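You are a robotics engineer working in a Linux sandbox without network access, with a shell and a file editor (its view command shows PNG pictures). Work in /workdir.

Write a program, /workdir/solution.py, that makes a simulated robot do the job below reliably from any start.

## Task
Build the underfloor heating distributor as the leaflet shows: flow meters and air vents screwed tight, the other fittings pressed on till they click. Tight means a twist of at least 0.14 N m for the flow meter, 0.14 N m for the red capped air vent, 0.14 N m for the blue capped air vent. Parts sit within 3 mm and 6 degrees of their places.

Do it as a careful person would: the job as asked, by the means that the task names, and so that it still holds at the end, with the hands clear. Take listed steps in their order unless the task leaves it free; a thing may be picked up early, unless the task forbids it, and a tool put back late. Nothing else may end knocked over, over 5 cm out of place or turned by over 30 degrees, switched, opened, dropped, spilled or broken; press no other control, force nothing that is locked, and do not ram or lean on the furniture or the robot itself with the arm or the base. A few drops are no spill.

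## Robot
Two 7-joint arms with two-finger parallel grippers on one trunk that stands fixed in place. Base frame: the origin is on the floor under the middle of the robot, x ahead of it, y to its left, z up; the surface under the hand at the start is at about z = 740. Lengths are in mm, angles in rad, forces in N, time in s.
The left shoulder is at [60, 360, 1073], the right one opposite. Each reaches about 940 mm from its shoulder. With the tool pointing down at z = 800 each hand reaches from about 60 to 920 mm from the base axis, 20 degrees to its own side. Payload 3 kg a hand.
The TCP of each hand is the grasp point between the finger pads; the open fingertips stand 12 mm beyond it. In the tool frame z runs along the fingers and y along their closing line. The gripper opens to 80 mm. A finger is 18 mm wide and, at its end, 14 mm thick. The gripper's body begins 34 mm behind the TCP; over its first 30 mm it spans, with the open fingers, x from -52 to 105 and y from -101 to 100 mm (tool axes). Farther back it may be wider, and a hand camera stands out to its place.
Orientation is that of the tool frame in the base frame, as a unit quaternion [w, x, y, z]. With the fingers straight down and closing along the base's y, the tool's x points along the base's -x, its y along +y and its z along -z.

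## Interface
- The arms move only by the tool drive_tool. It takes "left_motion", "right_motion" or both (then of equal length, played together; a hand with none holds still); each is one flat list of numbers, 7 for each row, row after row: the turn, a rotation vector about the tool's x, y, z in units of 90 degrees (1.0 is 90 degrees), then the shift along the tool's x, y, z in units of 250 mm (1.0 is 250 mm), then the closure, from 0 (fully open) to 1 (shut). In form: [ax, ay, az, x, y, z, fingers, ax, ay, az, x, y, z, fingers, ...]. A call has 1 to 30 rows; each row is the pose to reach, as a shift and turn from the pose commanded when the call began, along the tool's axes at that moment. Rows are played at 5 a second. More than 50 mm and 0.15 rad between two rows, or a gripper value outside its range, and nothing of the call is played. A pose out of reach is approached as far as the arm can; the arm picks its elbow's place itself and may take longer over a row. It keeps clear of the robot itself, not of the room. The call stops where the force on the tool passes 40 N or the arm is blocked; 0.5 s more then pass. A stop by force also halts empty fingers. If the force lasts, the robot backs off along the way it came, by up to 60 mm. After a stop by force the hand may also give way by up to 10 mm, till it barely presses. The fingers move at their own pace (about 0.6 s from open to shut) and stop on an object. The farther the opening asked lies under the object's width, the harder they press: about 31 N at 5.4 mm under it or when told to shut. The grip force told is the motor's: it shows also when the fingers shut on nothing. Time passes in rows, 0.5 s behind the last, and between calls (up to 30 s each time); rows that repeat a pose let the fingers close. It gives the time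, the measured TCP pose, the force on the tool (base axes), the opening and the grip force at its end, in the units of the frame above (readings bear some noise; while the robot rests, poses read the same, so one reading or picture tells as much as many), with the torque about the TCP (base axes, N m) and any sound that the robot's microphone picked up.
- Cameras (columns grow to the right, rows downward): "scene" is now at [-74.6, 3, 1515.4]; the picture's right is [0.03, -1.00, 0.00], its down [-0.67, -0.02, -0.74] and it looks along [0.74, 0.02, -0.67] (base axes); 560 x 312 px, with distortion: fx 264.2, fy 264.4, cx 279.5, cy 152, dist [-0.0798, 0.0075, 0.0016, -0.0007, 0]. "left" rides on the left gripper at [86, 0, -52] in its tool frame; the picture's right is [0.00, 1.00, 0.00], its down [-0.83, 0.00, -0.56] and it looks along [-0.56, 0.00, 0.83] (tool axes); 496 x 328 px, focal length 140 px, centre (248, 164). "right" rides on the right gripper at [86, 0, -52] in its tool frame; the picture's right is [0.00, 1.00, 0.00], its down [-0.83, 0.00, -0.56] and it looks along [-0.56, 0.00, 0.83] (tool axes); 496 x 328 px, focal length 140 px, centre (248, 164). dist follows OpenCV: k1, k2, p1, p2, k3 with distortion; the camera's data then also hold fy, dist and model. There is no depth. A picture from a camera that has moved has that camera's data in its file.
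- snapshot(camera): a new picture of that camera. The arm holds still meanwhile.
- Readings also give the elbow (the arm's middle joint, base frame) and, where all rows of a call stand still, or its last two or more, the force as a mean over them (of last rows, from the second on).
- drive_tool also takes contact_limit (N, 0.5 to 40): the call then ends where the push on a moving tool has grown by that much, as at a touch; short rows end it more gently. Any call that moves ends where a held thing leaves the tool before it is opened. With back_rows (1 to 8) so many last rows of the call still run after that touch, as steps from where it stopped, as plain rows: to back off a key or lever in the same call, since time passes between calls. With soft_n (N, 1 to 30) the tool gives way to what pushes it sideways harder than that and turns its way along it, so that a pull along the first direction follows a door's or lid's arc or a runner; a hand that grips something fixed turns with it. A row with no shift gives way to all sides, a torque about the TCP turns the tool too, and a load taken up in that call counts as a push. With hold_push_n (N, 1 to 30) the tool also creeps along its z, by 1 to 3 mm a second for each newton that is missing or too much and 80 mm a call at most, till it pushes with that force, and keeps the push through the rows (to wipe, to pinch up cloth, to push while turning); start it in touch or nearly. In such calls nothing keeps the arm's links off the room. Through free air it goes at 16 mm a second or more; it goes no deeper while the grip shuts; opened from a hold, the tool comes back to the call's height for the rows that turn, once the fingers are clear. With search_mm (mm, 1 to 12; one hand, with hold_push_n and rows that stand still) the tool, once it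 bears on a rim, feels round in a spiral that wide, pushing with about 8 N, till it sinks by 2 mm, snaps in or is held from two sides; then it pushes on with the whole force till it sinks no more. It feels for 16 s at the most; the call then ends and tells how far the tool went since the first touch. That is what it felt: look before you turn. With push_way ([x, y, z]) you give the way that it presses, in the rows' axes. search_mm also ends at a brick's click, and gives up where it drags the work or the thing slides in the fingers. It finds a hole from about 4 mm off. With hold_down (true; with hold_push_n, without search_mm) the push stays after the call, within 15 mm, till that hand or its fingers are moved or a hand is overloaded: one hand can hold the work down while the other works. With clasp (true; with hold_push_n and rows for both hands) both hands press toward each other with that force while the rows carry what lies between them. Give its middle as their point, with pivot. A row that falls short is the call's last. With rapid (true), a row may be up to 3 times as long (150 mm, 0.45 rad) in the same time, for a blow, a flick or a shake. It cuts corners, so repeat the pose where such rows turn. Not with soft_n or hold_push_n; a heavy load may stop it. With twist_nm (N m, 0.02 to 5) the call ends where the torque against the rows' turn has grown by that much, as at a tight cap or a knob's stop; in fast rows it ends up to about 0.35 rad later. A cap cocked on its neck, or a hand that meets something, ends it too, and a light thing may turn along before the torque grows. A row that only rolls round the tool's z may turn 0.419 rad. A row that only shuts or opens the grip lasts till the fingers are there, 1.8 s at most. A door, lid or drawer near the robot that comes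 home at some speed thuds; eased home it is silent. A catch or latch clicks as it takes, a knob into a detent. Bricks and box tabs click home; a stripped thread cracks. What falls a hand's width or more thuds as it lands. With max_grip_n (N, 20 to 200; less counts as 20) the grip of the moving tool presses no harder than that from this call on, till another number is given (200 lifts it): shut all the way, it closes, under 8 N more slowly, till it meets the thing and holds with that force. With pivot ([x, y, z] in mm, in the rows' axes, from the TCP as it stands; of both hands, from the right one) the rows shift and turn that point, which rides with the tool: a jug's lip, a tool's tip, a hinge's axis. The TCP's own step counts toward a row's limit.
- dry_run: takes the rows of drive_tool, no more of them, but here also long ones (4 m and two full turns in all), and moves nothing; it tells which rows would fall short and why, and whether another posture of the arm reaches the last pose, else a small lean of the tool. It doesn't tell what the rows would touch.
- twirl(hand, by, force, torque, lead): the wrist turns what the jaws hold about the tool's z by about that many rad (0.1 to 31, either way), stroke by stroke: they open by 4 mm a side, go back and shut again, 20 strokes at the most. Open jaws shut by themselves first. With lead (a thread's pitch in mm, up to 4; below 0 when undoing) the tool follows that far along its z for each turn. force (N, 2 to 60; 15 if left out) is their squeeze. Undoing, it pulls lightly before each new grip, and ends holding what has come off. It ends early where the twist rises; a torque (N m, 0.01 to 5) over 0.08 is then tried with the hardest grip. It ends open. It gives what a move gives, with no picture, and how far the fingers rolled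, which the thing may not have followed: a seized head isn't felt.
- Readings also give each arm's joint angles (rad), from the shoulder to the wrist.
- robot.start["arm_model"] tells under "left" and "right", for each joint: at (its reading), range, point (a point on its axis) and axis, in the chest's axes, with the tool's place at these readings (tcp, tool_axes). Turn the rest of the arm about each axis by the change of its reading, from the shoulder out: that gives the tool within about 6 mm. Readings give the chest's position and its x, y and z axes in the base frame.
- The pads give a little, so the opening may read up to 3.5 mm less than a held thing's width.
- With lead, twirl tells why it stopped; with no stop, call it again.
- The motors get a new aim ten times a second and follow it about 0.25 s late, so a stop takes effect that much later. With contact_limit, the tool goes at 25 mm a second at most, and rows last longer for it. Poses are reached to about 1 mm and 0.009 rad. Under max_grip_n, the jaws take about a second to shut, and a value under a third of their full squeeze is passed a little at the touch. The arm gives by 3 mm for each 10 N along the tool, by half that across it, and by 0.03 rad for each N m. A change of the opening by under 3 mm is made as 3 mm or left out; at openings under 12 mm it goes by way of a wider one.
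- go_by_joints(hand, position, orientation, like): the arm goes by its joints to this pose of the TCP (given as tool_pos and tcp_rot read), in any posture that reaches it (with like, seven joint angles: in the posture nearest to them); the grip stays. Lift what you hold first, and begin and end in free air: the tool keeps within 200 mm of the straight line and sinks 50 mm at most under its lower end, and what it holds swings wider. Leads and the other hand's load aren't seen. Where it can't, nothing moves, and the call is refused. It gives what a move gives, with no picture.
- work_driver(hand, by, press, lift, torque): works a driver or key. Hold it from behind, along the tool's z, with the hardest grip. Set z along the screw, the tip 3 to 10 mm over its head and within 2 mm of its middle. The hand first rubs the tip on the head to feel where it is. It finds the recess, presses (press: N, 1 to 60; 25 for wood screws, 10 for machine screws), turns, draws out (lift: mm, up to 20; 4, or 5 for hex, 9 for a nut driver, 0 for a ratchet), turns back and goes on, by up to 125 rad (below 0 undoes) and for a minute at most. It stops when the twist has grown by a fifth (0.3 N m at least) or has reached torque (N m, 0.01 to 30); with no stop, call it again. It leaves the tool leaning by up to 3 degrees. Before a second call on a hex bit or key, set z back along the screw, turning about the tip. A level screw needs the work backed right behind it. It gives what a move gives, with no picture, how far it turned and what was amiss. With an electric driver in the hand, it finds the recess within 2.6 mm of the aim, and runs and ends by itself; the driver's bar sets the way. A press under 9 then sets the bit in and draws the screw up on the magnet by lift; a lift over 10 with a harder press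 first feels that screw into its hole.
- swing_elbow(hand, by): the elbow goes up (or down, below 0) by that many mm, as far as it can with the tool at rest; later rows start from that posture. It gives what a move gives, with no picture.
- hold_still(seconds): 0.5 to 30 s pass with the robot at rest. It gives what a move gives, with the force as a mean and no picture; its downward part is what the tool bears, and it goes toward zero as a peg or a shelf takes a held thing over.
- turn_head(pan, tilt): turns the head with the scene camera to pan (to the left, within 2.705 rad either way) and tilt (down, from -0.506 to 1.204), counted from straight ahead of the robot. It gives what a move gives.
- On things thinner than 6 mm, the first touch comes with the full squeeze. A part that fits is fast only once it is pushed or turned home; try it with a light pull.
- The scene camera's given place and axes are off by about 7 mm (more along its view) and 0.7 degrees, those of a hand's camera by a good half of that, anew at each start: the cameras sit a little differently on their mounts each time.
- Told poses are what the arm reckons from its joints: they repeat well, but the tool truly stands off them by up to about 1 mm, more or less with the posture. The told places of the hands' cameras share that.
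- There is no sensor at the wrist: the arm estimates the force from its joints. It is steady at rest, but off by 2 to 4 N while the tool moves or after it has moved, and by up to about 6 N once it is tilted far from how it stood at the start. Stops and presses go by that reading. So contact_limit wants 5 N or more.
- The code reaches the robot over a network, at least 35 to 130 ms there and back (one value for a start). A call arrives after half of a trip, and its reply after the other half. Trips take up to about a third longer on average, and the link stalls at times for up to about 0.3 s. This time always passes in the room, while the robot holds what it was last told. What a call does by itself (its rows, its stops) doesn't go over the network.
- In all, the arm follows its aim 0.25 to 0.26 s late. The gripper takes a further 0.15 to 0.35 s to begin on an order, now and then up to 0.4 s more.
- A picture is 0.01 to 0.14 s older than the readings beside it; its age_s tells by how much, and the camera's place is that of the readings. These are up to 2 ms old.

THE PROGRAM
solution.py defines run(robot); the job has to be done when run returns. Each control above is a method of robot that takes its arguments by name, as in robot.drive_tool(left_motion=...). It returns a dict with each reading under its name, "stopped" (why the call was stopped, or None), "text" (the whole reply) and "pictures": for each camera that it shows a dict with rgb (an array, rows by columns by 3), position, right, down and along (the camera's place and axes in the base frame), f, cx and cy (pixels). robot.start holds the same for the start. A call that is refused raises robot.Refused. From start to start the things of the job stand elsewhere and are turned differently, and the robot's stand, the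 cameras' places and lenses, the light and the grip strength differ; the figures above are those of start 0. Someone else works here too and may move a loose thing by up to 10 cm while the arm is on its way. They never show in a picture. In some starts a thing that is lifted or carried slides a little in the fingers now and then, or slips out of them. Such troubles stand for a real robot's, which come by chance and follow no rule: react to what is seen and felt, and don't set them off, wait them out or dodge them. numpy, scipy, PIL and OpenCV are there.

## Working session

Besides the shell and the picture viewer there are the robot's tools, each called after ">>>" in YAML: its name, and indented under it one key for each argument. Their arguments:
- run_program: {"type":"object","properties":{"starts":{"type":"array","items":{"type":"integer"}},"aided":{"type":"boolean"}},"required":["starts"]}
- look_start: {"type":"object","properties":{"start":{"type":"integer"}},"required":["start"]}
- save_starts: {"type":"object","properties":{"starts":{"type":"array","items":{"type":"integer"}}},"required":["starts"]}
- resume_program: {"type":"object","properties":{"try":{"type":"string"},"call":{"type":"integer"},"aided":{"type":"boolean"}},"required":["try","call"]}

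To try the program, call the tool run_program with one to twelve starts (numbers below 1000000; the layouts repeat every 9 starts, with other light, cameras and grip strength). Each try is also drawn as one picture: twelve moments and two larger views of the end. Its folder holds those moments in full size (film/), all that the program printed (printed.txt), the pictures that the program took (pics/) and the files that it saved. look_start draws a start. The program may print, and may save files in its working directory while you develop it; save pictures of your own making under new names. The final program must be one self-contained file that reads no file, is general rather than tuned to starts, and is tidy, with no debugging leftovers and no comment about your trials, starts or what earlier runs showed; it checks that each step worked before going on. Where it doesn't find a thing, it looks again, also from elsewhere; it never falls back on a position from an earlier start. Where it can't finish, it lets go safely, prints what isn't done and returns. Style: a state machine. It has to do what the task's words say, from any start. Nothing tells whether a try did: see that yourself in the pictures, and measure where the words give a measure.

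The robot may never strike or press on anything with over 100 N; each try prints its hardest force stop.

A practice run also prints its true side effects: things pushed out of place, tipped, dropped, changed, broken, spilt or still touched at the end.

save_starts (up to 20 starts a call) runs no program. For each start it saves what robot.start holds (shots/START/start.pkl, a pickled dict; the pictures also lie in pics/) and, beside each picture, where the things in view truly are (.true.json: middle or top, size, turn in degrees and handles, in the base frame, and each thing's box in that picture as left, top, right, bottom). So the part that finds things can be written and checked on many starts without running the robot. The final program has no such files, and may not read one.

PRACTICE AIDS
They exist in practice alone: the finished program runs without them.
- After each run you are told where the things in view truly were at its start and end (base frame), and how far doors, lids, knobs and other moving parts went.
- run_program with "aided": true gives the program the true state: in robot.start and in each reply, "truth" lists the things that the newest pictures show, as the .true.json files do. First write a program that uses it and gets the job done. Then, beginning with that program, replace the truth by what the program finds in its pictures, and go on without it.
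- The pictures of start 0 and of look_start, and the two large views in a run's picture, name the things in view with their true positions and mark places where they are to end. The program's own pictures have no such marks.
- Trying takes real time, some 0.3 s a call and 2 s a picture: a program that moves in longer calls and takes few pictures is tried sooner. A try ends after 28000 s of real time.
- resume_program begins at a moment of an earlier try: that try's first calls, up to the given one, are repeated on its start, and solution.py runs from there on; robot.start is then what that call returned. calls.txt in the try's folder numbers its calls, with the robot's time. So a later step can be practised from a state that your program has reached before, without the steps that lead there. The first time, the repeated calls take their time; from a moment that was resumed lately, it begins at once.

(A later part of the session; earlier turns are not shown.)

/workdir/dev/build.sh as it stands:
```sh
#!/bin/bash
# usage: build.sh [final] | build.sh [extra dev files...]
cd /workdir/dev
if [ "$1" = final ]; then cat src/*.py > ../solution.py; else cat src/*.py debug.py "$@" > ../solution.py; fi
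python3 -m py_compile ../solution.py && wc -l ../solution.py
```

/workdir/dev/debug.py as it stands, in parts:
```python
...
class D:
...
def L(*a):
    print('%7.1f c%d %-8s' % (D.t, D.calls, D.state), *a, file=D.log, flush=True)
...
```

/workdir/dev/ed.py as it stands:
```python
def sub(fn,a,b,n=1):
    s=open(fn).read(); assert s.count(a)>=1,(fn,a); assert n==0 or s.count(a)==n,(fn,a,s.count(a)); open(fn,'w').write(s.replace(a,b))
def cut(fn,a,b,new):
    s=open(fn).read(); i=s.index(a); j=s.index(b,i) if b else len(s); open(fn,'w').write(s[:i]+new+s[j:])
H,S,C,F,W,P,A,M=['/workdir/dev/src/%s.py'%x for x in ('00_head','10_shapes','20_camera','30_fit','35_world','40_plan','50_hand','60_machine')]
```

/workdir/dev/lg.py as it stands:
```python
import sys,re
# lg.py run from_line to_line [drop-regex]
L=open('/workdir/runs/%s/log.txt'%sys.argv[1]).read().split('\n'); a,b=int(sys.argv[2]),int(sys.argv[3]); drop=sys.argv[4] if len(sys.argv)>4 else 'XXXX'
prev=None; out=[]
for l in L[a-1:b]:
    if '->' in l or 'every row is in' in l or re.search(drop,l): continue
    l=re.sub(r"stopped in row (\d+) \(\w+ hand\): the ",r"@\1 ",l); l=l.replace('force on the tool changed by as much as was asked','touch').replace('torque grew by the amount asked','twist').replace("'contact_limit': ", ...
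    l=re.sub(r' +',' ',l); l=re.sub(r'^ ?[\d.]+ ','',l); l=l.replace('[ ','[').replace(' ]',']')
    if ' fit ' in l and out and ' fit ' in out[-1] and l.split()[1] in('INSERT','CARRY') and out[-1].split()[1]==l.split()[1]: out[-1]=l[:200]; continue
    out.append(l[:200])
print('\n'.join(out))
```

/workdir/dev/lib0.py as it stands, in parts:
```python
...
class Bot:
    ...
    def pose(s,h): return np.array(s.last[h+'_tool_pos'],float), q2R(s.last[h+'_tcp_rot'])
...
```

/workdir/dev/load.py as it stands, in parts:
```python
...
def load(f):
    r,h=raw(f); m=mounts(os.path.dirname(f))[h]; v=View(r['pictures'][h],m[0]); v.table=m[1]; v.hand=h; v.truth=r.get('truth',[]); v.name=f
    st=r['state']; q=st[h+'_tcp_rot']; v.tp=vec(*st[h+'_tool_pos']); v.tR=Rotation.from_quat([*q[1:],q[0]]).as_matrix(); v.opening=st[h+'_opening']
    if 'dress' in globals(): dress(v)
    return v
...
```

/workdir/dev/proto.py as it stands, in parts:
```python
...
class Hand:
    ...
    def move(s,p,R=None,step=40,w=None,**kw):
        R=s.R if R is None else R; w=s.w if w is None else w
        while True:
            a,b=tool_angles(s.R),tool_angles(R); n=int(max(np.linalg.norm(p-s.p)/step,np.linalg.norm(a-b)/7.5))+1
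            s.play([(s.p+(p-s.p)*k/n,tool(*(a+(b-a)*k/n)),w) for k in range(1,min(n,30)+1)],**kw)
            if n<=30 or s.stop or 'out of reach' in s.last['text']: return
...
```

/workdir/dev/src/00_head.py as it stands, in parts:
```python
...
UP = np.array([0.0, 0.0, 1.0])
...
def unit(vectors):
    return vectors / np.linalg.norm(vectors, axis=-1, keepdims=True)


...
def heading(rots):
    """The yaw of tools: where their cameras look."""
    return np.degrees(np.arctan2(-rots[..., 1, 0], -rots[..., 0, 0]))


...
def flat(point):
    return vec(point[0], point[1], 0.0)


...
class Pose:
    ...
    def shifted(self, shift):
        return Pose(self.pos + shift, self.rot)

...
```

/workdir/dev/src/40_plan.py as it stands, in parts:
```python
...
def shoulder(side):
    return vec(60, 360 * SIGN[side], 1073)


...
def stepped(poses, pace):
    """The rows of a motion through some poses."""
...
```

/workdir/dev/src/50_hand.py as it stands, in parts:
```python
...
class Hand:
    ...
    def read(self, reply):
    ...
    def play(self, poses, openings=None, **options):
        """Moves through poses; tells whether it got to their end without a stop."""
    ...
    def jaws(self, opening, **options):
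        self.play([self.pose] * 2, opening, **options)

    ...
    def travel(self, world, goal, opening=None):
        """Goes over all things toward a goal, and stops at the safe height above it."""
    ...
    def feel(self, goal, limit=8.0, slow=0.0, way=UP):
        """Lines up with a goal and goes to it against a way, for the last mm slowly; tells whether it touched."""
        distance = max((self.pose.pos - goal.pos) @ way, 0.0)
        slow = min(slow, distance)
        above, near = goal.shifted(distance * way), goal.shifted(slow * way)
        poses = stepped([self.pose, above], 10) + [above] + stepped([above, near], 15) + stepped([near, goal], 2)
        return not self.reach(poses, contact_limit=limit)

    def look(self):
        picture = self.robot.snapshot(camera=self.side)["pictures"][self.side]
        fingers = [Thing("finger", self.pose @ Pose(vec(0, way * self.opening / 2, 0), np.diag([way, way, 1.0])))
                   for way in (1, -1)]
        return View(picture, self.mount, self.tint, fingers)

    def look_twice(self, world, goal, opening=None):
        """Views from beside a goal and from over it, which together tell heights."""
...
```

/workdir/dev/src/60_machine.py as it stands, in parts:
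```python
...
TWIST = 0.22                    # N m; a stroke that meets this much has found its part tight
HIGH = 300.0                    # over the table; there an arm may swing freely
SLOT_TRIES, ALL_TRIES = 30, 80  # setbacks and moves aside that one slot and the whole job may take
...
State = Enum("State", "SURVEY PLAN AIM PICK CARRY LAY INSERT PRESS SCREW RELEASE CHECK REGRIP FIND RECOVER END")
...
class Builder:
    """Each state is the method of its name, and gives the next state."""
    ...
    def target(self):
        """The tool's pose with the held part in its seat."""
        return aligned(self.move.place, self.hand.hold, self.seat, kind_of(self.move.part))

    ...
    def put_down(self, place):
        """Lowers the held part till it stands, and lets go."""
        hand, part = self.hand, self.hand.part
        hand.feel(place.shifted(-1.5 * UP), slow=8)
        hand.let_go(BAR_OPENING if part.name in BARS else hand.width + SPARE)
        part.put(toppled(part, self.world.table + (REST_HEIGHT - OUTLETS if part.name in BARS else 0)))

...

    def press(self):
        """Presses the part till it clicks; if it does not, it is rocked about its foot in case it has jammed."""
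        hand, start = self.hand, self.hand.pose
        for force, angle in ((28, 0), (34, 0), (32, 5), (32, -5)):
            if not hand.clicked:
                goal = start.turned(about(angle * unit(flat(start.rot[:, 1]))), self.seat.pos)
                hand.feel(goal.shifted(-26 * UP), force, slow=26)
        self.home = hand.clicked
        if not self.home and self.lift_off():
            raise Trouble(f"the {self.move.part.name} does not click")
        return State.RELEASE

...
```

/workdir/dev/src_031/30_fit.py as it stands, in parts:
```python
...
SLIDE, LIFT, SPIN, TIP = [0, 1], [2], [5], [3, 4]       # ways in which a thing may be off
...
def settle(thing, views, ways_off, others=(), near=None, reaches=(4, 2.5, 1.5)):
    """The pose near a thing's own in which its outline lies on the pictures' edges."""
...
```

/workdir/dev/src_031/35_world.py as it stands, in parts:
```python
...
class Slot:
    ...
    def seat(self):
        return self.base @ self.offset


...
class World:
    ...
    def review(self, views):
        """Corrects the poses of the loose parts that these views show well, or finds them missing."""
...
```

```bash
cd /workdir; cat > dev/t48.py <<'E'
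import pickle, numpy as np
from scipy.spatial.transform import Rotation as R
from scipy.optimize import least_squares
np.set_printoptions(precision=2, suppress=True, linewidth=200)
model,out=pickle.load(open('/workdir/runs/034_start0/give.pk','rb'))
def fk(side,q):
    m=model[side]; pts=np.array(m['point']); ax=np.array(m['axis']); tcp=np.array(m['tcp']); T=np.array(m['tool_axes']).T
    for j in range(7):
        r=R.from_rotvec(ax[j]/np.linalg.norm(ax[j])*(q[j]-m['at'][j])).as_matrix(); p=pts[j].copy()
        pts[j+1:]=(pts[j+1:]-p)@r.T+p; ax[j+1:]=ax[j+1:]@r.T; tcp=r@(tcp-p)+p; T=r@T
    return tcp+[0,0,1073],T,np.cross(ax,tcp-pts).T,pts+[0,0,1073]
rows=[]; cum=None
for side,push,a,c in out:
    if push[2]: cum=np.zeros(3); prev=np.array(a[side+'_tool_pos'])
    cum=cum+push
    d=np.array(c[side+'_tool_pos'])-np.array(a[side+'_tool_pos'])-cum; F=np.array(c[side+'_wrist_force'])-np.array(a[side+'_wrist_force'])
    rows.append((fk(side,c[side+'_joint angles'])[2]/1000,d,F))
def res(k): return np.concatenate([J@(np.abs(k[:7])*(J.T@F))+abs(k[7])*F-d for J,d,F in rows])
s=least_squares(res,np.ones(8)*.5); print('compliance',abs(s.x),'rms',np.sqrt(np.mean(s.fun**2)))
k=abs(s.x)
def tool(y,l): return R.from_euler('ZYX',[y,-l,0],degrees=True).as_matrix()@np.diag([-1,1,-1.])
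for side,p,y,l in (('right',(710,101,834),75,5),('right',(710,200,834),60,25),('left',(806,101,858),-75,15),('right',(710,-25,850),30,0),('right',(710,-113,830),0,0),('right',(806,-113,858),0,0),('left',(806,63,858),0,0),('left',(710,147,830),-30,0),('left',(560,100,752),0,0),('left',(800,560,752),0,0)):
    q0=np.array(model[side]['at'])
    def e(q):
        t,T,J,_=fk(side,q); return np.r_[t-p,200*R.from_matrix(T@tool(y,l).T).as_rotvec(),3*(q-q0)]
    q=least_squares(e,q0).x; J=fk(side,q)[2]/1000; C=J@np.diag(k[:7])@J.T+k[7]*np.eye(3); v=C[:,2]
    r=np.array(p)-[60,360 if side=='left' else -360,1073]
    print(side,p,y,l,'mm/N',v,'slant',v[:2]/v[2],'simple',-r[2]*r[:2]/(r[:2]@r[:2]))
E
python3 dev/t48.py
```

```text
compliance [0.27 0.74 0.44 0.   0.34 1.39 0.5  0.25] rms 0.3368213178134877
right (710, 101, 834) 75 5 mm/N [0.13 0.1  0.73] slant [0.18 0.14] simple [0.24 0.17]
right (710, 200, 834) 60 25 mm/N [0.14 0.12 0.83] slant [0.17 0.15] simple [0.21 0.18]
left (806, 101, 858) -75 15 mm/N [ 0.14 -0.06  0.71] slant [ 0.19 -0.08] simple [ 0.26 -0.09]
right (710, -25, 850) 30 0 mm/N [0.13 0.07 0.66] slant [0.19 0.11] simple [0.27 0.14]
right (710, -113, 830) 0 0 mm/N [0.14 0.05 0.62] slant [0.22 0.09] simple [0.33 0.12]
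right (806, -113, 858) 0 0 mm/N [0.14 0.05 0.72] slant [0.2  0.07] simple [0.26 0.09]
left (806, 63, 858) 0 0 mm/N [ 0.14 -0.06  0.74] slant [ 0.19 -0.08] simple [ 0.25 -0.1 ]
left (710, 147, 830) -30 0 mm/N [ 0.14 -0.05  0.61] slant [ 0.23 -0.08] simple [ 0.34 -0.11]
left (560, 100, 752) 0 0 mm/N [ 0.14 -0.07  0.5 ] slant [ 0.28 -0.15] simple [ 0.51 -0.26]
left (800, 560, 752) 0 0 mm/N [0.2  0.05 0.7 ] slant [0.29 0.08] simple [0.4  0.11]
```

```bash
cd /workdir; grep -E " c58[56] " runs/033_start43/log.txt | cut -c1-100; ls runs/033_start43/plan_05* runs/033_start41/plan_05*
cat > dev/mkres.py <<'E'
import sys
open('/workdir/dev/res.py','w').write('\nRESUME = %r\n'%open('/workdir/runs/%s/plan_%04d.pk'%(sys.argv[1],int(sys.argv[2])),'rb').read())
E
cp -r dev/src dev/src_033
```

```text
 1386.5 c585 INSERT      drive r 15 {'contact_limit': 8.0} [710.3 101.3 839.9] [75.   5.2  0.4] o 32
 1386.5 c585 INSERT   rise 6.4 off [ 0.8 -0.1] tries 16
 1386.5 c585 INSERT   -> PRESS cpu 0.0
 1390.7 c586 PRESS       drive r 17 {'contact_limit': 28} [711.3 103.5 833.7] [75.1  5.7  0.3] o 32.
 1390.7 c586 PRESS    rise 0.2
 1390.7 c586 PRESS    -> RELEASE cpu 0.0
runs/033_start41/plan_0526.pk
runs/033_start41/plan_0575.pk
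runs/033_start41/plan_0592.pk
runs/033_start43/plan_0517.pk
runs/033_start43/plan_0531.pk
runs/033_start43/plan_0537.pk
runs/033_start43/plan_0550.pk
runs/033_start43/plan_0556.pk
runs/033_start43/plan_0572.pk
```

```bash
cd /workdir/dev; python3 - <<'E'
from ed import *
cut(M,'    def press(self):','        self.home = hand.clicked','''    def press(self):
        """Presses the part till it clicks. Under load the arm gives way outward, so the push is aimed inward."""
        hand, start = self.hand, self.hand.pose
        for force, slant in PRESSES:
            if not hand.clicked:
                way = unit(UP + slant * unit(flat(start.pos - shoulder(hand.side))))
                hand.feel(start.shifted(-40 * way), force, slow=40, way=way)
''')
sub(M,'HIGH = 300.0 ','''PRESSES = ((28, 0.2), (33, 0.2), (33, 0.32), (33, 0.08))        # force in N, and slant toward the shoulder
HIGH = 300.0 ''')
E
cat > h5.py <<'E'

# ======== pressing harness (development only)
class Hn: slants = [0.2, 0.0, 0.2, -0.1, 0.3, 0.2, 0.0, 0.15, 0.25]
_press = Builder.press
def press(self):
    global PRESSES
    Hn.s = Hn.slants.pop(0); PRESSES = ((28, Hn.s), (33, Hn.s))
    return _press(self)
def tilt_now(self):
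    v = self.hand.look(); t = [t for t in D.truth if 'blue dial' in t['name']][0]
    p = self.move.part; f = settle(p, [v], LIFT + TIP, self.world.things)
    return t['tilt'], t['centre'], round(f.pose.tilt, 1), round(f.share, 2)
def check(self):
    h, part = self.hand, self.move.part
    t = tilt_now(self); L('RESULT slant', Hn.s, t)
    if t[0] >= 3:
        top = Pose(self.seat.pos + (22.4 + 12) * UP, tool(float(heading(h.pose.rot))))
        h.travel(self.world, top, 0); h.feel(top.shifted(-2 * UP), slow=10); way = unit(UP + 0.2 * unit(flat(top.pos - shoulder(h.side))))
        h.feel(h.pose.shifted(-30 * way), 28, slow=30, way=way); h.travel(self.world, self.move.place, 47); L('RESULT   pushed', tilt_now(self))
    if not Hn.slants: return State.END
    h.feel(self.target()); h.jaws(0, max_grip_n=200); h.part = part
    h.play(stepped([h.pose, h.pose.shifted(42 * unit(UP + 0.2 * unit(flat(h.pose.pos - shoulder(h.side)))))], 2))
    h.travel(self.world, self.taken); self.put_down(self.taken); h.travel(self.world, h.pose); self.world.review([h.look()]); self.slot_tries = 0
    return State.PLAN
Builder.press, Builder.check = press, check
E
python3 mkres.py 033_start43 572; ./build.sh res.py h5.py
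```

```text
1988 ../solution.py
```

>>> resume_program:
  try: "033_start43"
  call: 572
  aided: true

```text
start 43: the program ran to its end; ended at 1796 s after 236 calls; force stops 9, the hardest at 59 N; side effects: none; picture: runs/035_start43/film.png
truly, at the start (base frame, mm): red banded manifold bar middle [930.0, 259.0, 778.0], turned -90.0 degrees; blue banded manifold bar middle [930.0, -266.0, 778.0], turned -90.0 degrees; bar clamp middle [678.0, 255.0, 747.0], turned -105.0 degrees; bar clamp middle [560.0, 316.0, 747.0], turned -100.0 degrees; bar clamp middle [664.0, -356.0, 747.0], turned -87.0 degrees; bar clamp middle [692.0, -463.0, 747.0], turned -107.0 degrees; flow meter middle [785.0, 198.0, 769.0], turned -87.0 degrees; flow meter middle [839.0, 266.0, 769.0], turned -88.0 degrees; flow meter middle [837.0, 430.0, 769.0], turned -113.0 degrees; valve actuator middle [832.0, -166.0, 765.0], turned -94.0 degrees; valve actuator middle [732.0, -239.0, 765.0], turned -126.0 degrees; valve actuator middle [844.0, -259.0, 765.0], turned -117.0 degrees; red capped air vent middle [726.0, 188.0, 764.0], turned -121.0 degrees; blue capped air vent middle [662.0, -228.0, 764.0], turned -115.0 degrees; red dial thermometer middle [781.0, 317.0, 751.0], turned -105.0 degrees; blue dial thermometer middle [777.0, -330.0, 751.0], turned -106.0 degrees
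truly, at the end (base frame, mm): 
CHECK: the right hand was stopped on its way
RECOVER: the blue thermometer slipped out of the fingers
CARRY: the blue thermometer slipped out of the fingers
CHECK: the left hand was stopped on its way
RECOVER: the left hand was stopped on its way
RECOVER: the left hand was stopped on its way
RECOVER: the left hand was stopped on its way
RECOVER: the blue thermometer slipped out of the fingers
CARRY: the blue thermometer slipped out of the fingers
CHECK: the blue thermometer slipped out of the fingers
Giving up: too many tries have failed.
Not fitted: blue thermometer, red wheel, blue wheel.
robot 1796 s, real 481 s, 236 calls, 70 pictures
```

```bash
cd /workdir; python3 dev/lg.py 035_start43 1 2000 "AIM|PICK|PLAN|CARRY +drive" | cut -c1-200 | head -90
```

```text
c13 INSERT drive r 15 {cl8.0} [709.1 100.8 839.8] [75.1 4.7 -0.1] o 32.3 F [0.7, -0.8, 1.0] Tz -0.02 ['@12 touch']
c13 INSERT rise 6.1 off [0. 0.2] tries 16
c14 PRESS drive r 24 {cl28} [709.1 100.6 833.8] [75.1 5.3 -0.5] o 32.3 F [3.4, 2.3, 1.5] Tz 0.08 ['heard: snap', '@19 touch']
c14 PRESS rise 0.1
c15 RELEASE drive r 2 [708.9 99.6 834.] [75.1 4.8 -0.5] o 42.5 F [0.8, -0.3, 0.3] Tz 0.03 
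c16 RELEASE drive r 4 [709. 99.6 866.8] [75.1 4.8 -0.5] o 42.5 F [1.0, -1.4, 0.6] Tz -0.11 
c17 CHECK look 5 blue dial ther [709.0, 100.0] z812.0 tilt 1 yaw -84.0
c17 CHECK fit blue thermometer [709.6 101.1 812.2] tilt 2.7 yaw -0.0 moved [0.4 0.3 0.7] n 90 share 0.79 1
c17 CHECK RESULT slant 0.2 (1, [709.0, 100.0, 823.0], 2.7, np.float64(0.79))
c18 CHECK drive r 6 {cl8.0} [708.8 100.4 833.9] [75. 5.1 0.1] o 42.5 F [0.4, -0.3, -0.3] Tz 0.03 
c19 CHECK drive r 2 {g200} [708.9 100.5 834.1] [75. 5.3 0.1] o 32.6 F [0.8, 0.0, -0.2] Tz 0.03 
c20 CHECK drive r 22 [712.9 99.9 866.3] [75. 4.4 0.7] o 32.1 F [-11.6, -18.3, -16.1] Tz 0.07 ['heard: pop, pop']
c21 CHECK drive r 28 [701.6 97.2 884.1] [73.8 6.3 -2.3] o 32.1 F [4.9, -1.7, -6.4] Tz 0.01 ['@5 force on the tool passed its limit at 48 N (the readings are from after the stop)']
c21 CHECK TROUBLE
c22 RECOVER drive r 3 {cl8} [701.7 96.9 885.2] [73.6 6.3 -2.3] o 32.1 F [4.0, -2.8, -7.3] Tz 0.03 
c23 RECOVER drive r 27 [696.2 91.8 896.8] [72.1 7.6 -4.4] o 0.0 F [0.8, -1.1, 0.7] Tz -0.02 ['@4 force on the tool passed its limit at 58 N (the readings are from after the stop)']
c23 RECOVER TROUBLE
c24 RECOVER drive r 2 [695.5 90.7 891.2] [72.1 7.4 -4.3] o 47.3 F [1.2, -0.8, 0.5] Tz -0.05 
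c25 RECOVER drive r 4 [695.4 90.7 891.1] [72.1 7.4 -4.3] o 47.3 F [1.3, -0.9, 0.6] Tz -0.05 
c26 FIND drive r 19 [450.5 -480.2 951.6] [0.2 0.1 -0.1] o 80.1 F [1.1, 0.0, -0.8] Tz 0.05 
c27 FIND drive l 14 [676.8 201.2 908.4] [-55.2 4.8 -0.2] o 80.1 F [1.9, 0.5, 0.1] Tz -0.06 
c28 FIND look 6 blue dial ther [708.0, 101.0] z811.0 tilt 13 yaw -93.0
c29 FIND drive l 12 [627.7 92. 910.2] [0.3 5.2 -0.1] o 80.1 F [2.4, 0.8, -1.4] Tz -0.05 
c30 FIND look 7 blue dial ther [708.0, 101.0] z811.0 tilt 13 yaw -93.0
c31 FIND drive l 10 [666.8 30.2 909.9] [44.7 0. 0.1] o 80.1 F [2.3, 0.1, -0.3] Tz -0.01 
c32 FIND look 8 blue dial ther [708.0, 101.0] z811.0 tilt 13 yaw -93.0
c32 FIND fit blue thermometer [764.2 20. 748.1] tilt 58.0 yaw -32.6 moved [-1.1 -1.7 0.] n 6 share 0.00 3
c32 FIND fit blue thermometer [739.5 135. 748.1] tilt 58.0 yaw 154.1 moved [0. 0. 0.] n 36 share 0.00 3
c32 FIND fit blue thermometer [753.9 135.6 756.1] tilt 90.0 yaw -131.3 moved [0. 0. 0.] n 27 share 0.00 3
c32 FIND fit blue thermometer [777.6 16.5 756.1] tilt 90.0 yaw -52.4 moved [0. 0. 0.] n 4 share 0.00 3
c32 FIND fit blue thermometer [737.1 150.3 756.1] tilt 90.0 yaw 48.7 moved [0. 0. 0.] n 21 share 0.00 3
c32 FIND fit blue thermometer [744.8 154.1 756.1] tilt 90.0 yaw 3.7 moved [0. 0. 0.] n 14 share 0.00 3
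c32 FIND fit blue thermometer [734.3 142.2 756.1] tilt 90.0 yaw 93.7 moved [0. 0. 0.] n 23 share 0.00 3
c32 FIND fit blue thermometer [746.2 131.8 756.1] tilt 90.0 yaw -176.3 moved [0. 0. 0.] n 30 share 0.00 3
c32 FIND fit blue thermometer [752.9 151.4 756.1] tilt 90.0 yaw -41.3 moved [0. 0. 0.] n 8 share 0.00 3
c32 FIND fit blue thermometer [738.1 134.5 756.1] tilt 90.0 yaw 138.7 moved [0. 0. 0.] n 24 share 0.00 3
c32 FIND fit blue thermometer [747.3 143.1 761.9] tilt 180.0 yaw 73.6 moved [0. 0. 0.] n 27 share 0.00 3
c32 FIND fit blue thermometer [772.4 -208.7 761.9] tilt 180.0 yaw -73.7 moved [0. 0. 0.] n 8 share 0.00 1
c32 FIND fit blue thermometer [711.7 101.7 841.3] tilt 151.6 yaw 38.4 moved [5. 0.6 0.2] n 153 share 0.43 3
c32 FIND fit blue thermometer [746.6 146.6 788.2] tilt 139.3 yaw 75.1 moved [0. 0. 0.] n 13 share 0.00 3
c32 FIND fit blue thermometer [699. 101. 843.8] tilt 152.6 yaw -142.3 moved [-2.1 -0.2 2.5] n 230 share 0.52 3
c32 FIND fit blue thermometer [699.2 104.4 843.5] tilt 149.7 yaw 174.6 moved [-3.3 -0.6 2.1] n 222 share 0.53 3
c32 FIND fit blue thermometer [702.5 96.9 841.8] tilt 150.6 yaw -95.5 moved [-0.3 -0.6 0.5] n 222 share 0.47 3
c32 FIND fit blue thermometer [710.2 105.1 841.4] tilt 156.4 yaw 82.0 moved [0.2 -0.3 0.1] n 167 share 0.46 3
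c32 FIND fit blue thermometer [709.6 97.3 843.1] tilt 157.6 yaw -8.6 moved [-0.7 -0.5 1.8] n 176 share 0.48 3
c32 FIND fit blue thermometer [705.7 107.7 841.7] tilt 151.4 yaw 128.7 moved [-0.4 1. 0.4] n 201 share 0.52 3
c32 FIND fit blue thermometer [707. 96.5 841.7] tilt 155.5 yaw -52.5 moved [0.4 0.4 0.3] n 203 share 0.46 3
c39 FIND drive r 19 [447.7 -479.1 950.4] [-0.1 0.2 -0.1] o 80.1 F [1.2, 1.2, -0.7] Tz -0.08 
c40 FIND drive l 14 [686.7 212.1 909.9] [-55.2 5. 0.1] o 80.1 F [2.6, -0.4, -0.3] Tz -0.1 
c41 FIND look 11 blue dial ther [708.0, 101.0] z811.0 tilt 13 yaw -93.0
c42 FIND drive l 12 [637. 102. 910.4] [0.4 5.2 -0.4] o 80.1 F [2.2, 1.0, -0.7] Tz 0.03 
c43 FIND look 12 blue dial ther [708.0, 101.0] z811.0 tilt 13 yaw -93.0
c44 FIND drive l 10 [677.1 30.4 909.2] [44.9 0.2 0.2] o 80.1 F [1.6, 0.8, -1.4] Tz 0.03 
c45 FIND look 13 blue dial ther [708.0, 101.0] z811.0 tilt 13 yaw -93.0
c45 FIND fit blue thermometer [762. 14. 748.1] tilt 58.0 yaw -39.2 moved [0. 0. 0.] n 2 share 0.00 3
c45 FIND fit blue thermometer [771. 74.5 748.1] tilt 58.0 yaw 135.4 moved [1.8 -0.4 0.] n 67 share 0.10 3
c45 FIND fit blue thermometer [782.9 87.1 748.1] tilt 58.0 yaw -46.0 moved [-1.5 -1. 0.] n 49 share 0.29 3
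c45 FIND fit blue thermometer [783.8 76. 748.1] tilt 58.0 yaw -88.7 moved [-3.4 -5.3 0.] n 49 share 0.29 3
c45 FIND fit blue thermometer [775.4 86.6 748.1] tilt 58.0 yaw 0.2 moved [-2.2 -4.2 0.] n 31 share 0.10 3
c45 FIND fit blue thermometer [777.8 70.4 748.1] tilt 58.0 yaw -179.6 moved [0. -1.4 0.] n 67 share 0.03 3
c45 FIND fit blue thermometer [765.7 80.4 748.1] tilt 58.0 yaw 90.7 moved [-2.5 -0.9 0.] n 35 share 0.09 3
c45 FIND fit blue thermometer [779.4 69.7 748.1] tilt 58.0 yaw -133.5 moved [-5.1 -4.9 0.] n 54 share 0.20 3
c45 FIND fit blue thermometer [769.3 87.9 748.1] tilt 58.0 yaw 45.5 moved [-1.6 -0.1 0.] n 38 share 0.05 3
c45 FIND fit blue thermometer [745.4 133.7 756.1] tilt 90.0 yaw -137.3 moved [0. 0. 0.] n 31 share 0.00 3
c45 FIND fit blue thermometer [759.5 69.7 756.1] tilt 90.0 yaw 127.0 moved [1.3 0.2 0.] n 32 share 0.09 3
c45 FIND fit blue thermometer [777.4 83.2 756.1] tilt 90.0 yaw -53.0 moved [0. 0. 0.] n 15 share 0.00 3
c45 FIND fit blue thermometer [783.7 75. 756.1] tilt 90.0 yaw -98.1 moved [4.2 0.1 0.] n 44 share 0.18 3
c45 FIND fit blue thermometer [770. 88.1 756.1] tilt 90.0 yaw -8.0 moved [0.1 0.5 0.] n 38 share 0.00 3
c45 FIND fit blue thermometer [766.3 64.3 756.1] tilt 90.0 yaw 172.0 moved [-0.5 -1.1 0.] n 41 share 0.05 3
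c45 FIND fit blue thermometer [757.4 77.8 756.1] tilt 90.0 yaw 82.0 moved [0.1 -0.3 0.] n 46 share 0.04 3
c45 FIND fit blue thermometer [776. 66.4 756.1] tilt 90.0 yaw -143.0 moved [0.9 -1.2 0.] n 44 share 0.05 3
c45 FIND fit blue thermometer [763.1 86.5 756.1] tilt 90.0 yaw 37.3 moved [1.4 1. 0.] n 54 share 0.02 3
c45 FIND fit blue thermometer [741.4 141.8 761.9] tilt 180.0 yaw -130.2 moved [0. 0. 0.] n 33 share 0.00 3
c45 FIND fit blue thermometer [712.1 97.9 843.6] tilt 153.7 yaw 159.7 moved [1.6 3. 6.6] n 169 share 0.47 3
c45 FIND fit blue thermometer [732.9 121. 769.5] tilt 49.2 yaw 173.6 moved [1.3 -1.4 -0.5] n 41 share 0.15 3
c45 FIND fit blue thermometer [698.9 102.4 844.3] tilt 151.9 yaw -19.7 moved [-4.3 0.1 0.7] n 222 share 0.53 3
c45 FIND fit blue thermometer [702.7 105.5 844.1] tilt 155.0 yaw -64.8 moved [-3.3 0.7 0.5] n 213 share 0.50 3
c45 FIND fit blue thermometer [699.1 98.7 844.3] tilt 153.5 yaw 25.1 moved [-3.9 0.2 0.7] n 224 share 0.52 3
c45 FIND fit blue thermometer [710.5 100.7 843.4] tilt 162.4 yaw -155.9 moved [-1.9 -1. -0.2] n 191 share 0.47 3
c45 FIND fit blue thermometer [707.5 96.2 842.5] tilt 158.0 yaw 113.4 moved [-1.8 0.8 -1.2] n 198 share 0.45 3
c45 FIND fit blue thermometer [707.8 105.4 842.2] tilt 157.9 yaw -110.8 moved [-2. 0.8 -1.5] n 194 share 0.47 3
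c45 FIND fit blue thermometer [704.3 95.5 841.6] tilt 151.7 yaw 70.2 moved [-1.2 -0.2 -2.] n 212 share 0.47 3
c53 FIND drive r 19 [449. -478.2 951.6] [-0.1 0.2 0.] o 80.1 F [-0.8, -0.3, -0.4] Tz -0.05 
c54 FIND drive l 14 [686.8 210.7 909.7] [-54.8 4.8 -0.1] o 80.1 F [2.2, -1.0, -0.8] Tz -0.08 
c55 FIND look 16 blue dial ther [708.0, 101.0] z811.0 tilt 13 yaw -93.0
c56 FIND drive l 12 [636.9 101.6 909.8] [-0.2 5.3 -0.1] o 80.1 F [2.4, -0.1, -2.2] Tz -0.14 
c57 FIND look 17 blue dial ther [708.0, 101.0] z811.0 tilt 13 yaw -93.0
c58 FIND drive l 11 [677.1 30.7 909.6] [45.2 -0.2 -0.2] o 80.1 F [0.8, -0.2, -1.5] Tz -0.25 
c59 FIND look 18 blue dial ther [708.0, 101.0] z811.0 tilt 13 yaw -93.0
c59 FIND fit blue thermometer [767.7 11.7 748.1] tilt 58.0 yaw -40.9 moved [0. 0. 0.] n 3 share 0.00 2
```

```bash
cd /workdir/dev; cat > h5.py <<'E'

# ======== pressing harness (development only)
_press = Builder.press
def press(self):
    global PRESSES
    PRESSES = ((28, SLANT), (33, SLANT))
    return _press(self)
def tilt_now(self):
    h, p = self.hand, self.move.part
    vs = h.look_twice(self.world, self.move.place); t = [t for t in D.truth if 'blue dial' in t['name']][0]
    fs = [settle(p, v, ways, self.world.things) for v in (vs[1:], vs) for ways in (LIFT + TIP, SLIDE + TIP, SLIDE + LIFT + TIP)]
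    return t['tilt'], t['centre'], [(round(f.pose.tilt, 1), round(float(f.share), 2)) for f in fs]
def check(self):
    h, part = self.hand, self.move.part
    t = tilt_now(self); L('RESULT slant', SLANT, t)
    for force in (20, 30):
        top = Pose(self.seat.pos + (22.4 + 12) * UP, tool(float(heading(h.pose.rot))))
        h.travel(self.world, top, 0); h.feel(top.shifted(-2 * UP), slow=10); way = unit(UP + 0.2 * unit(flat(top.pos - shoulder(h.side))))
        h.feel(h.pose.shifted(-36 * way), force, slow=36, way=way); h.travel(self.world, self.move.place, 47); L('RESULT   pushed', tilt_now(self))
    return State.END
Builder.press, Builder.check = press, check
SLANT = -0.08
E
./build.sh res.py h5.py
```

```text
1985 ../solution.py
```

>>> resume_program:
  try: "033_start43"
  call: 572
  aided: true

```text
start 43: the program ran to its end; ended at 1437 s after 39 calls; force stops 0; side effects: none; picture: runs/036_start43/film.png
truly, at the start (base frame, mm): red banded manifold bar middle [930.0, 259.0, 778.0], turned -90.0 degrees; blue banded manifold bar middle [930.0, -266.0, 778.0], turned -90.0 degrees; bar clamp middle [678.0, 255.0, 747.0], turned -105.0 degrees; bar clamp middle [560.0, 316.0, 747.0], turned -100.0 degrees; bar clamp middle [664.0, -356.0, 747.0], turned -87.0 degrees; bar clamp middle [692.0, -463.0, 747.0], turned -107.0 degrees; flow meter middle [785.0, 198.0, 769.0], turned -87.0 degrees; flow meter middle [839.0, 266.0, 769.0], turned -88.0 degrees; flow meter middle [837.0, 430.0, 769.0], turned -113.0 degrees; valve actuator middle [832.0, -166.0, 765.0], turned -94.0 degrees; valve actuator middle [732.0, -239.0, 765.0], turned -126.0 degrees; valve actuator middle [844.0, -259.0, 765.0], turned -117.0 degrees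; red capped air vent middle [726.0, 188.0, 764.0], turned -121.0 degrees; blue capped air vent middle [662.0, -228.0, 764.0], turned -115.0 degrees; red dial thermometer middle [781.0, 317.0, 751.0], turned -105.0 degrees; blue dial thermometer middle [777.0, -330.0, 751.0], turned -106.0 degrees
truly, at the end (base frame, mm): red banded manifold bar middle [806.0, -1.0, 820.0], turned -90.0 degrees; blue banded manifold bar middle [710.0, -2.0, 792.0], turned -90.0 degrees; bar clamp middle [806.0, 63.0, 848.0], turned -90.0 degrees; bar clamp middle [710.0, 63.0, 820.0], turned -90.0 degrees; bar clamp middle [806.0, -113.0, 848.0], turned -90.0 degrees; bar clamp middle [710.0, -113.0, 820.0], turned -90.0 degrees; flow meter middle [806.0, -25.0, 870.0], turned -62.0 degrees; flow meter middle [806.0, -73.0, 870.0], turned -90.0 degrees; flow meter middle [806.0, 23.0, 870.0], turned -120.0 degrees; valve actuator middle [710.0, -26.0, 838.0], turned -102.0 degrees; valve actuator middle [710.0, -74.0, 838.0], turned -130.0 degrees; valve actuator middle [710.0, 22.0, 838.0], turned -116.0 degrees; red capped air vent middle [805.0, -155.0, 865.0], turned -121.0 degrees; blue capped air vent middle [709.0, -156.0, 837.0], turned -104.0 degrees; red dial thermometer middle [807.0, 101.0, 851.0], turned 180.0 degrees; blue dial thermometer middle [710.0, 100.0, 823.0], turned -88.0 degrees
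Not fitted: blue thermometer, red wheel, blue wheel.
robot 1437 s, real 59 s, 39 calls, 10 pictures
```

```bash
cd /workdir; r=$(ls runs | tail -1); python3 dev/lg.py $r 1 2000 "AIM|PICK|PLAN|CARRY +drive| fit |look" | cut -c1-220 | head -60
```

```text
c13 INSERT drive r 15 {cl8.0} [709.2 100.8 840.5] [75. 4.8 0.1] o 32.3 F [0.6, -0.3, 1.2] Tz -0.04 ['@12 touch']
c13 INSERT rise 6.3 off [0.5 0.9] tries 16
c14 PRESS drive r 24 {cl28} [711.8 104.3 835.6] [75.2 5.4 0.] o 32.1 F [-1.8, -2.4, 2.1] Tz 0.09 ['@17 touch']
c15 PRESS drive r 21 {cl33} [711.3 104.2 833.8] [75.2 5.4 0.] o 32.1 F [0.6, 0.1, -0.8] Tz 0.02 ['@15 touch']
c16 PRESS drive r 12 {cl8} [711.2 104.4 833.8] [75.2 5.4 0.] o 32.1 F [0.6, -0.4, -3.7] Tz -0.01 ['@5 touch']
c16 PRESS rise -0.4
c17 RELEASE drive r 2 [711.5 104.4 834.8] [75.2 5.4 0.] o 42.2 F [0.8, -0.6, 0.4] Tz 0.0 
c18 RELEASE drive r 4 [711.5 104.3 869.] [75.2 5.4 0.] o 42.2 F [0.4, -0.3, 0.5] Tz -0.08 
c19 CHECK drive r 5 [666.8 113.5 863.] [75.1 4.8 -0.1] o 42.2 F [0.0, -1.4, -0.1] Tz -0.06 
c21 CHECK drive r 5 [709.3 100.9 868.8] [75.1 4.7 -0.] o 42.2 F [0.5, -1.0, -0.7] Tz 0.0 
c22 CHECK RESULT slant -0.08 (12, [711.0, 102.0, 826.0], [(1.6, 0.3), (2.4, 0.51), (2.4, 0.47), (2.4, 0.31), (1.5, 0.35), (5.8, 0.51)])
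c23 CHECK drive r 4 [708.8 100.8 865.] [75. 0.4 0.3] o 0.0 F [1.1, -1.0, 0.7] Tz -0.03 
c24 CHECK drive r 9 {cl8.0} [709. 100.6 851.5] [75. -0.1 -0.2] o 0.0 F [0.7, 0.0, 0.5] Tz 0.12 ['@9 touch']
c25 CHECK drive r 22 {cl20} [707.5 96.6 846.] [74.9 -0.1 -0.3] o 0.0 F [-0.1, -1.0, 0.3] Tz -0.05 ['heard: snap', '@14 touch']
c26 CHECK drive r 4 [710.9 102.1 868.8] [74.9 5.1 -0.1] o 47.3 F [0.3, -0.6, -1.1] Tz 0.06 
c27 CHECK drive r 5 [666.5 113.6 863.3] [74.9 5.1 -0.1] o 47.3 F [0.7, -1.3, -0.5] Tz -0.22 
c29 CHECK drive r 5 [709.3 102. 868.] [75.4 4.9 0.5] o 47.3 F [1.0, 0.4, -0.5] Tz 0.09 
c30 CHECK RESULT pushed (0, [711.0, 100.0, 823.0], [(5.0, 0.69), (2.3, 0.78), (1.2, 0.82), (3.4, 0.69), (2.3, 0.78), (1.8, 0.81)])
c31 CHECK drive r 4 [709.2 101.1 865.4] [75.5 -0.2 -0.3] o 0.0 F [1.2, 0.1, 0.1] Tz -0.04 
c32 CHECK drive r 9 {cl8.0} [709.6 100.5 846.2] [75.5 0.2 -0.1] o 0.0 F [0.1, -2.2, 4.2] Tz -0.03 
c33 CHECK drive r 22 {cl30} [710.3 99.8 846.2] [75.5 0.2 -0.1] o 0.0 F [0.4, -2.8, 4.5] Tz -0.01 ['@16 touch']
c34 CHECK drive r 4 [710.1 102.6 867.2] [75. 4.9 -0.] o 47.3 F [0.2, -0.7, -1.2] Tz 0.0 
c35 CHECK drive r 5 [666.7 113.5 864.4] [74.9 4.8 -0.1] o 47.3 F [0.4, -0.4, 1.3] Tz 0.14 
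c37 CHECK drive r 5 [709. 101.7 867.5] [74.9 5.3 0.3] o 47.3 F [-0.2, -0.6, 0.4] Tz -0.05 
c38 CHECK RESULT pushed (0, [710.0, 100.0, 823.0], [(3.6, 0.74), (2.3, 0.72), (1.2, 0.78), (2.6, 0.76), (2.3, 0.8), (1.7, 0.81)])
c39 CHECK drive r 19 [450.4 -480. 949.9] [0.3 -0. 0.] o 80.1 F [0.2, 0.7, -0.4] Tz -0.02 
```

```bash
cd /workdir/dev; sed -i 's/^SLANT = .*/SLANT = 0.03/' h5.py; ./build.sh res.py h5.py; grep -h "CHECK.*look.*wheel" ../runs/033_*/log.txt | cut -c1-200 | head
```

```text
1985 ../solution.py
```

>>> resume_program:
  try: "033_start43"
  call: 572
  aided: true

```text
start 43: the program ran to its end; ended at 1433 s after 38 calls; force stops 0; side effects: none; picture: runs/037_start43/film.png
truly, at the start (base frame, mm): red banded manifold bar middle [930.0, 259.0, 778.0], turned -90.0 degrees; blue banded manifold bar middle [930.0, -266.0, 778.0], turned -90.0 degrees; bar clamp middle [678.0, 255.0, 747.0], turned -105.0 degrees; bar clamp middle [560.0, 316.0, 747.0], turned -100.0 degrees; bar clamp middle [664.0, -356.0, 747.0], turned -87.0 degrees; bar clamp middle [692.0, -463.0, 747.0], turned -107.0 degrees; flow meter middle [785.0, 198.0, 769.0], turned -87.0 degrees; flow meter middle [839.0, 266.0, 769.0], turned -88.0 degrees; flow meter middle [837.0, 430.0, 769.0], turned -113.0 degrees; valve actuator middle [832.0, -166.0, 765.0], turned -94.0 degrees; valve actuator middle [732.0, -239.0, 765.0], turned -126.0 degrees; valve actuator middle [844.0, -259.0, 765.0], turned -117.0 degrees; red capped air vent middle [726.0, 188.0, 764.0], turned -121.0 degrees; blue capped air vent middle [662.0, -228.0, 764.0], turned -115.0 degrees; red dial thermometer middle [781.0, 317.0, 751.0], turned -105.0 degrees; blue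 dial thermometer middle [777.0, -330.0, 751.0], turned -106.0 degrees
truly, at the end (base frame, mm): red banded manifold bar middle [806.0, -1.0, 820.0], turned -90.0 degrees; blue banded manifold bar middle [710.0, -2.0, 792.0], turned -90.0 degrees; bar clamp middle [806.0, 63.0, 848.0], turned -90.0 degrees; bar clamp middle [710.0, 63.0, 820.0], turned -90.0 degrees; bar clamp middle [806.0, -113.0, 848.0], turned -90.0 degrees; bar clamp middle [710.0, -113.0, 820.0], turned -90.0 degrees; flow meter middle [806.0, -25.0, 870.0], turned -62.0 degrees; flow meter middle [806.0, -73.0, 870.0], turned -90.0 degrees; flow meter middle [806.0, 23.0, 870.0], turned -120.0 degrees; valve actuator middle [710.0, -26.0, 838.0], turned -102.0 degrees; valve actuator middle [710.0, -74.0, 838.0], turned -130.0 degrees; valve actuator middle [710.0, 22.0, 838.0], turned -116.0 degrees; red capped air vent middle [805.0, -155.0, 865.0], turned -121.0 degrees; blue capped air vent middle [709.0, -156.0, 837.0], turned -104.0 degrees; red dial thermometer middle [807.0, 101.0, 851.0], turned 180.0 degrees; blue dial thermometer middle [710.0, 100.0, 823.0], turned -90.0 degrees
Not fitted: blue thermometer, red wheel, blue wheel.
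robot 1433 s, real 63 s, 38 calls, 10 pictures
```

```bash
cd /workdir; r=$(ls runs | tail -1); python3 dev/lg.py $r 1 2000 "AIM|PICK|PLAN|CARRY +drive| fit |look" | cut -c1-220 | grep -E "PRESS|RESULT|cl" | head -60
```

```text
c13 INSERT drive r 15 {cl8.0} [709.5 101.4 839.7] [75.1 4.9 0.1] o 32.6 F [1.3, -0.6, 1.2] Tz -0.01 ['@12 touch']
c14 PRESS drive r 24 {cl28} [710.1 102.7 833.9] [75.3 5.9 -0.2] o 32.3 F [-0.7, 0.4, 0.4] Tz -0.08 ['@18 touch']
c15 PRESS drive r 21 {cl33} [710.8 101.7 829.3] [74.8 5.1 -0.1] o 32.6 F [-2.6, -1.5, 3.8] Tz 0.01 ['heard: snap', '@18 touch']
c15 PRESS rise -4.3
c21 CHECK RESULT slant 0.03 (1, [711.0, 100.0, 823.0], [(4.7, 0.74), (1.6, 0.76), (0.7, 0.79), (3.8, 0.76), (0.8, 0.77), (0.6, 0.79)])
c23 CHECK drive r 9 {cl8.0} [708.9 101.2 846.5] [75.3 0.2 0.] o 0.0 F [-0.2, -2.5, 6.8] Tz 0.04 
c24 CHECK drive r 22 {cl20} [709.6 101.4 846.3] [75.3 0.3 -0.1] o 0.0 F [1.3, -0.8, 2.3] Tz 0.06 ['@12 touch']
c29 CHECK RESULT pushed (0, [711.0, 100.0, 823.0], [(5.3, 0.7), (2.6, 0.78), (1.6, 0.81), (4.6, 0.72), (2.6, 0.8), (2.1, 0.81)])
c31 CHECK drive r 9 {cl8.0} [709.3 101.2 846.1] [74.7 -0.2 -0.] o 0.0 F [-1.4, -0.2, 5.0] Tz 0.0 
c32 CHECK drive r 22 {cl30} [709.9 100.7 846.2] [74.6 0.3 -0.2] o 0.0 F [0.5, 0.7, 2.9] Tz -0.01 ['@16 touch']
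c37 CHECK RESULT pushed (0, [710.0, 100.0, 823.0], [(4.1, 0.73), (2.5, 0.78), (1.6, 0.79), (3.4, 0.76), (2.3, 0.81), (1.9, 0.78)])
```

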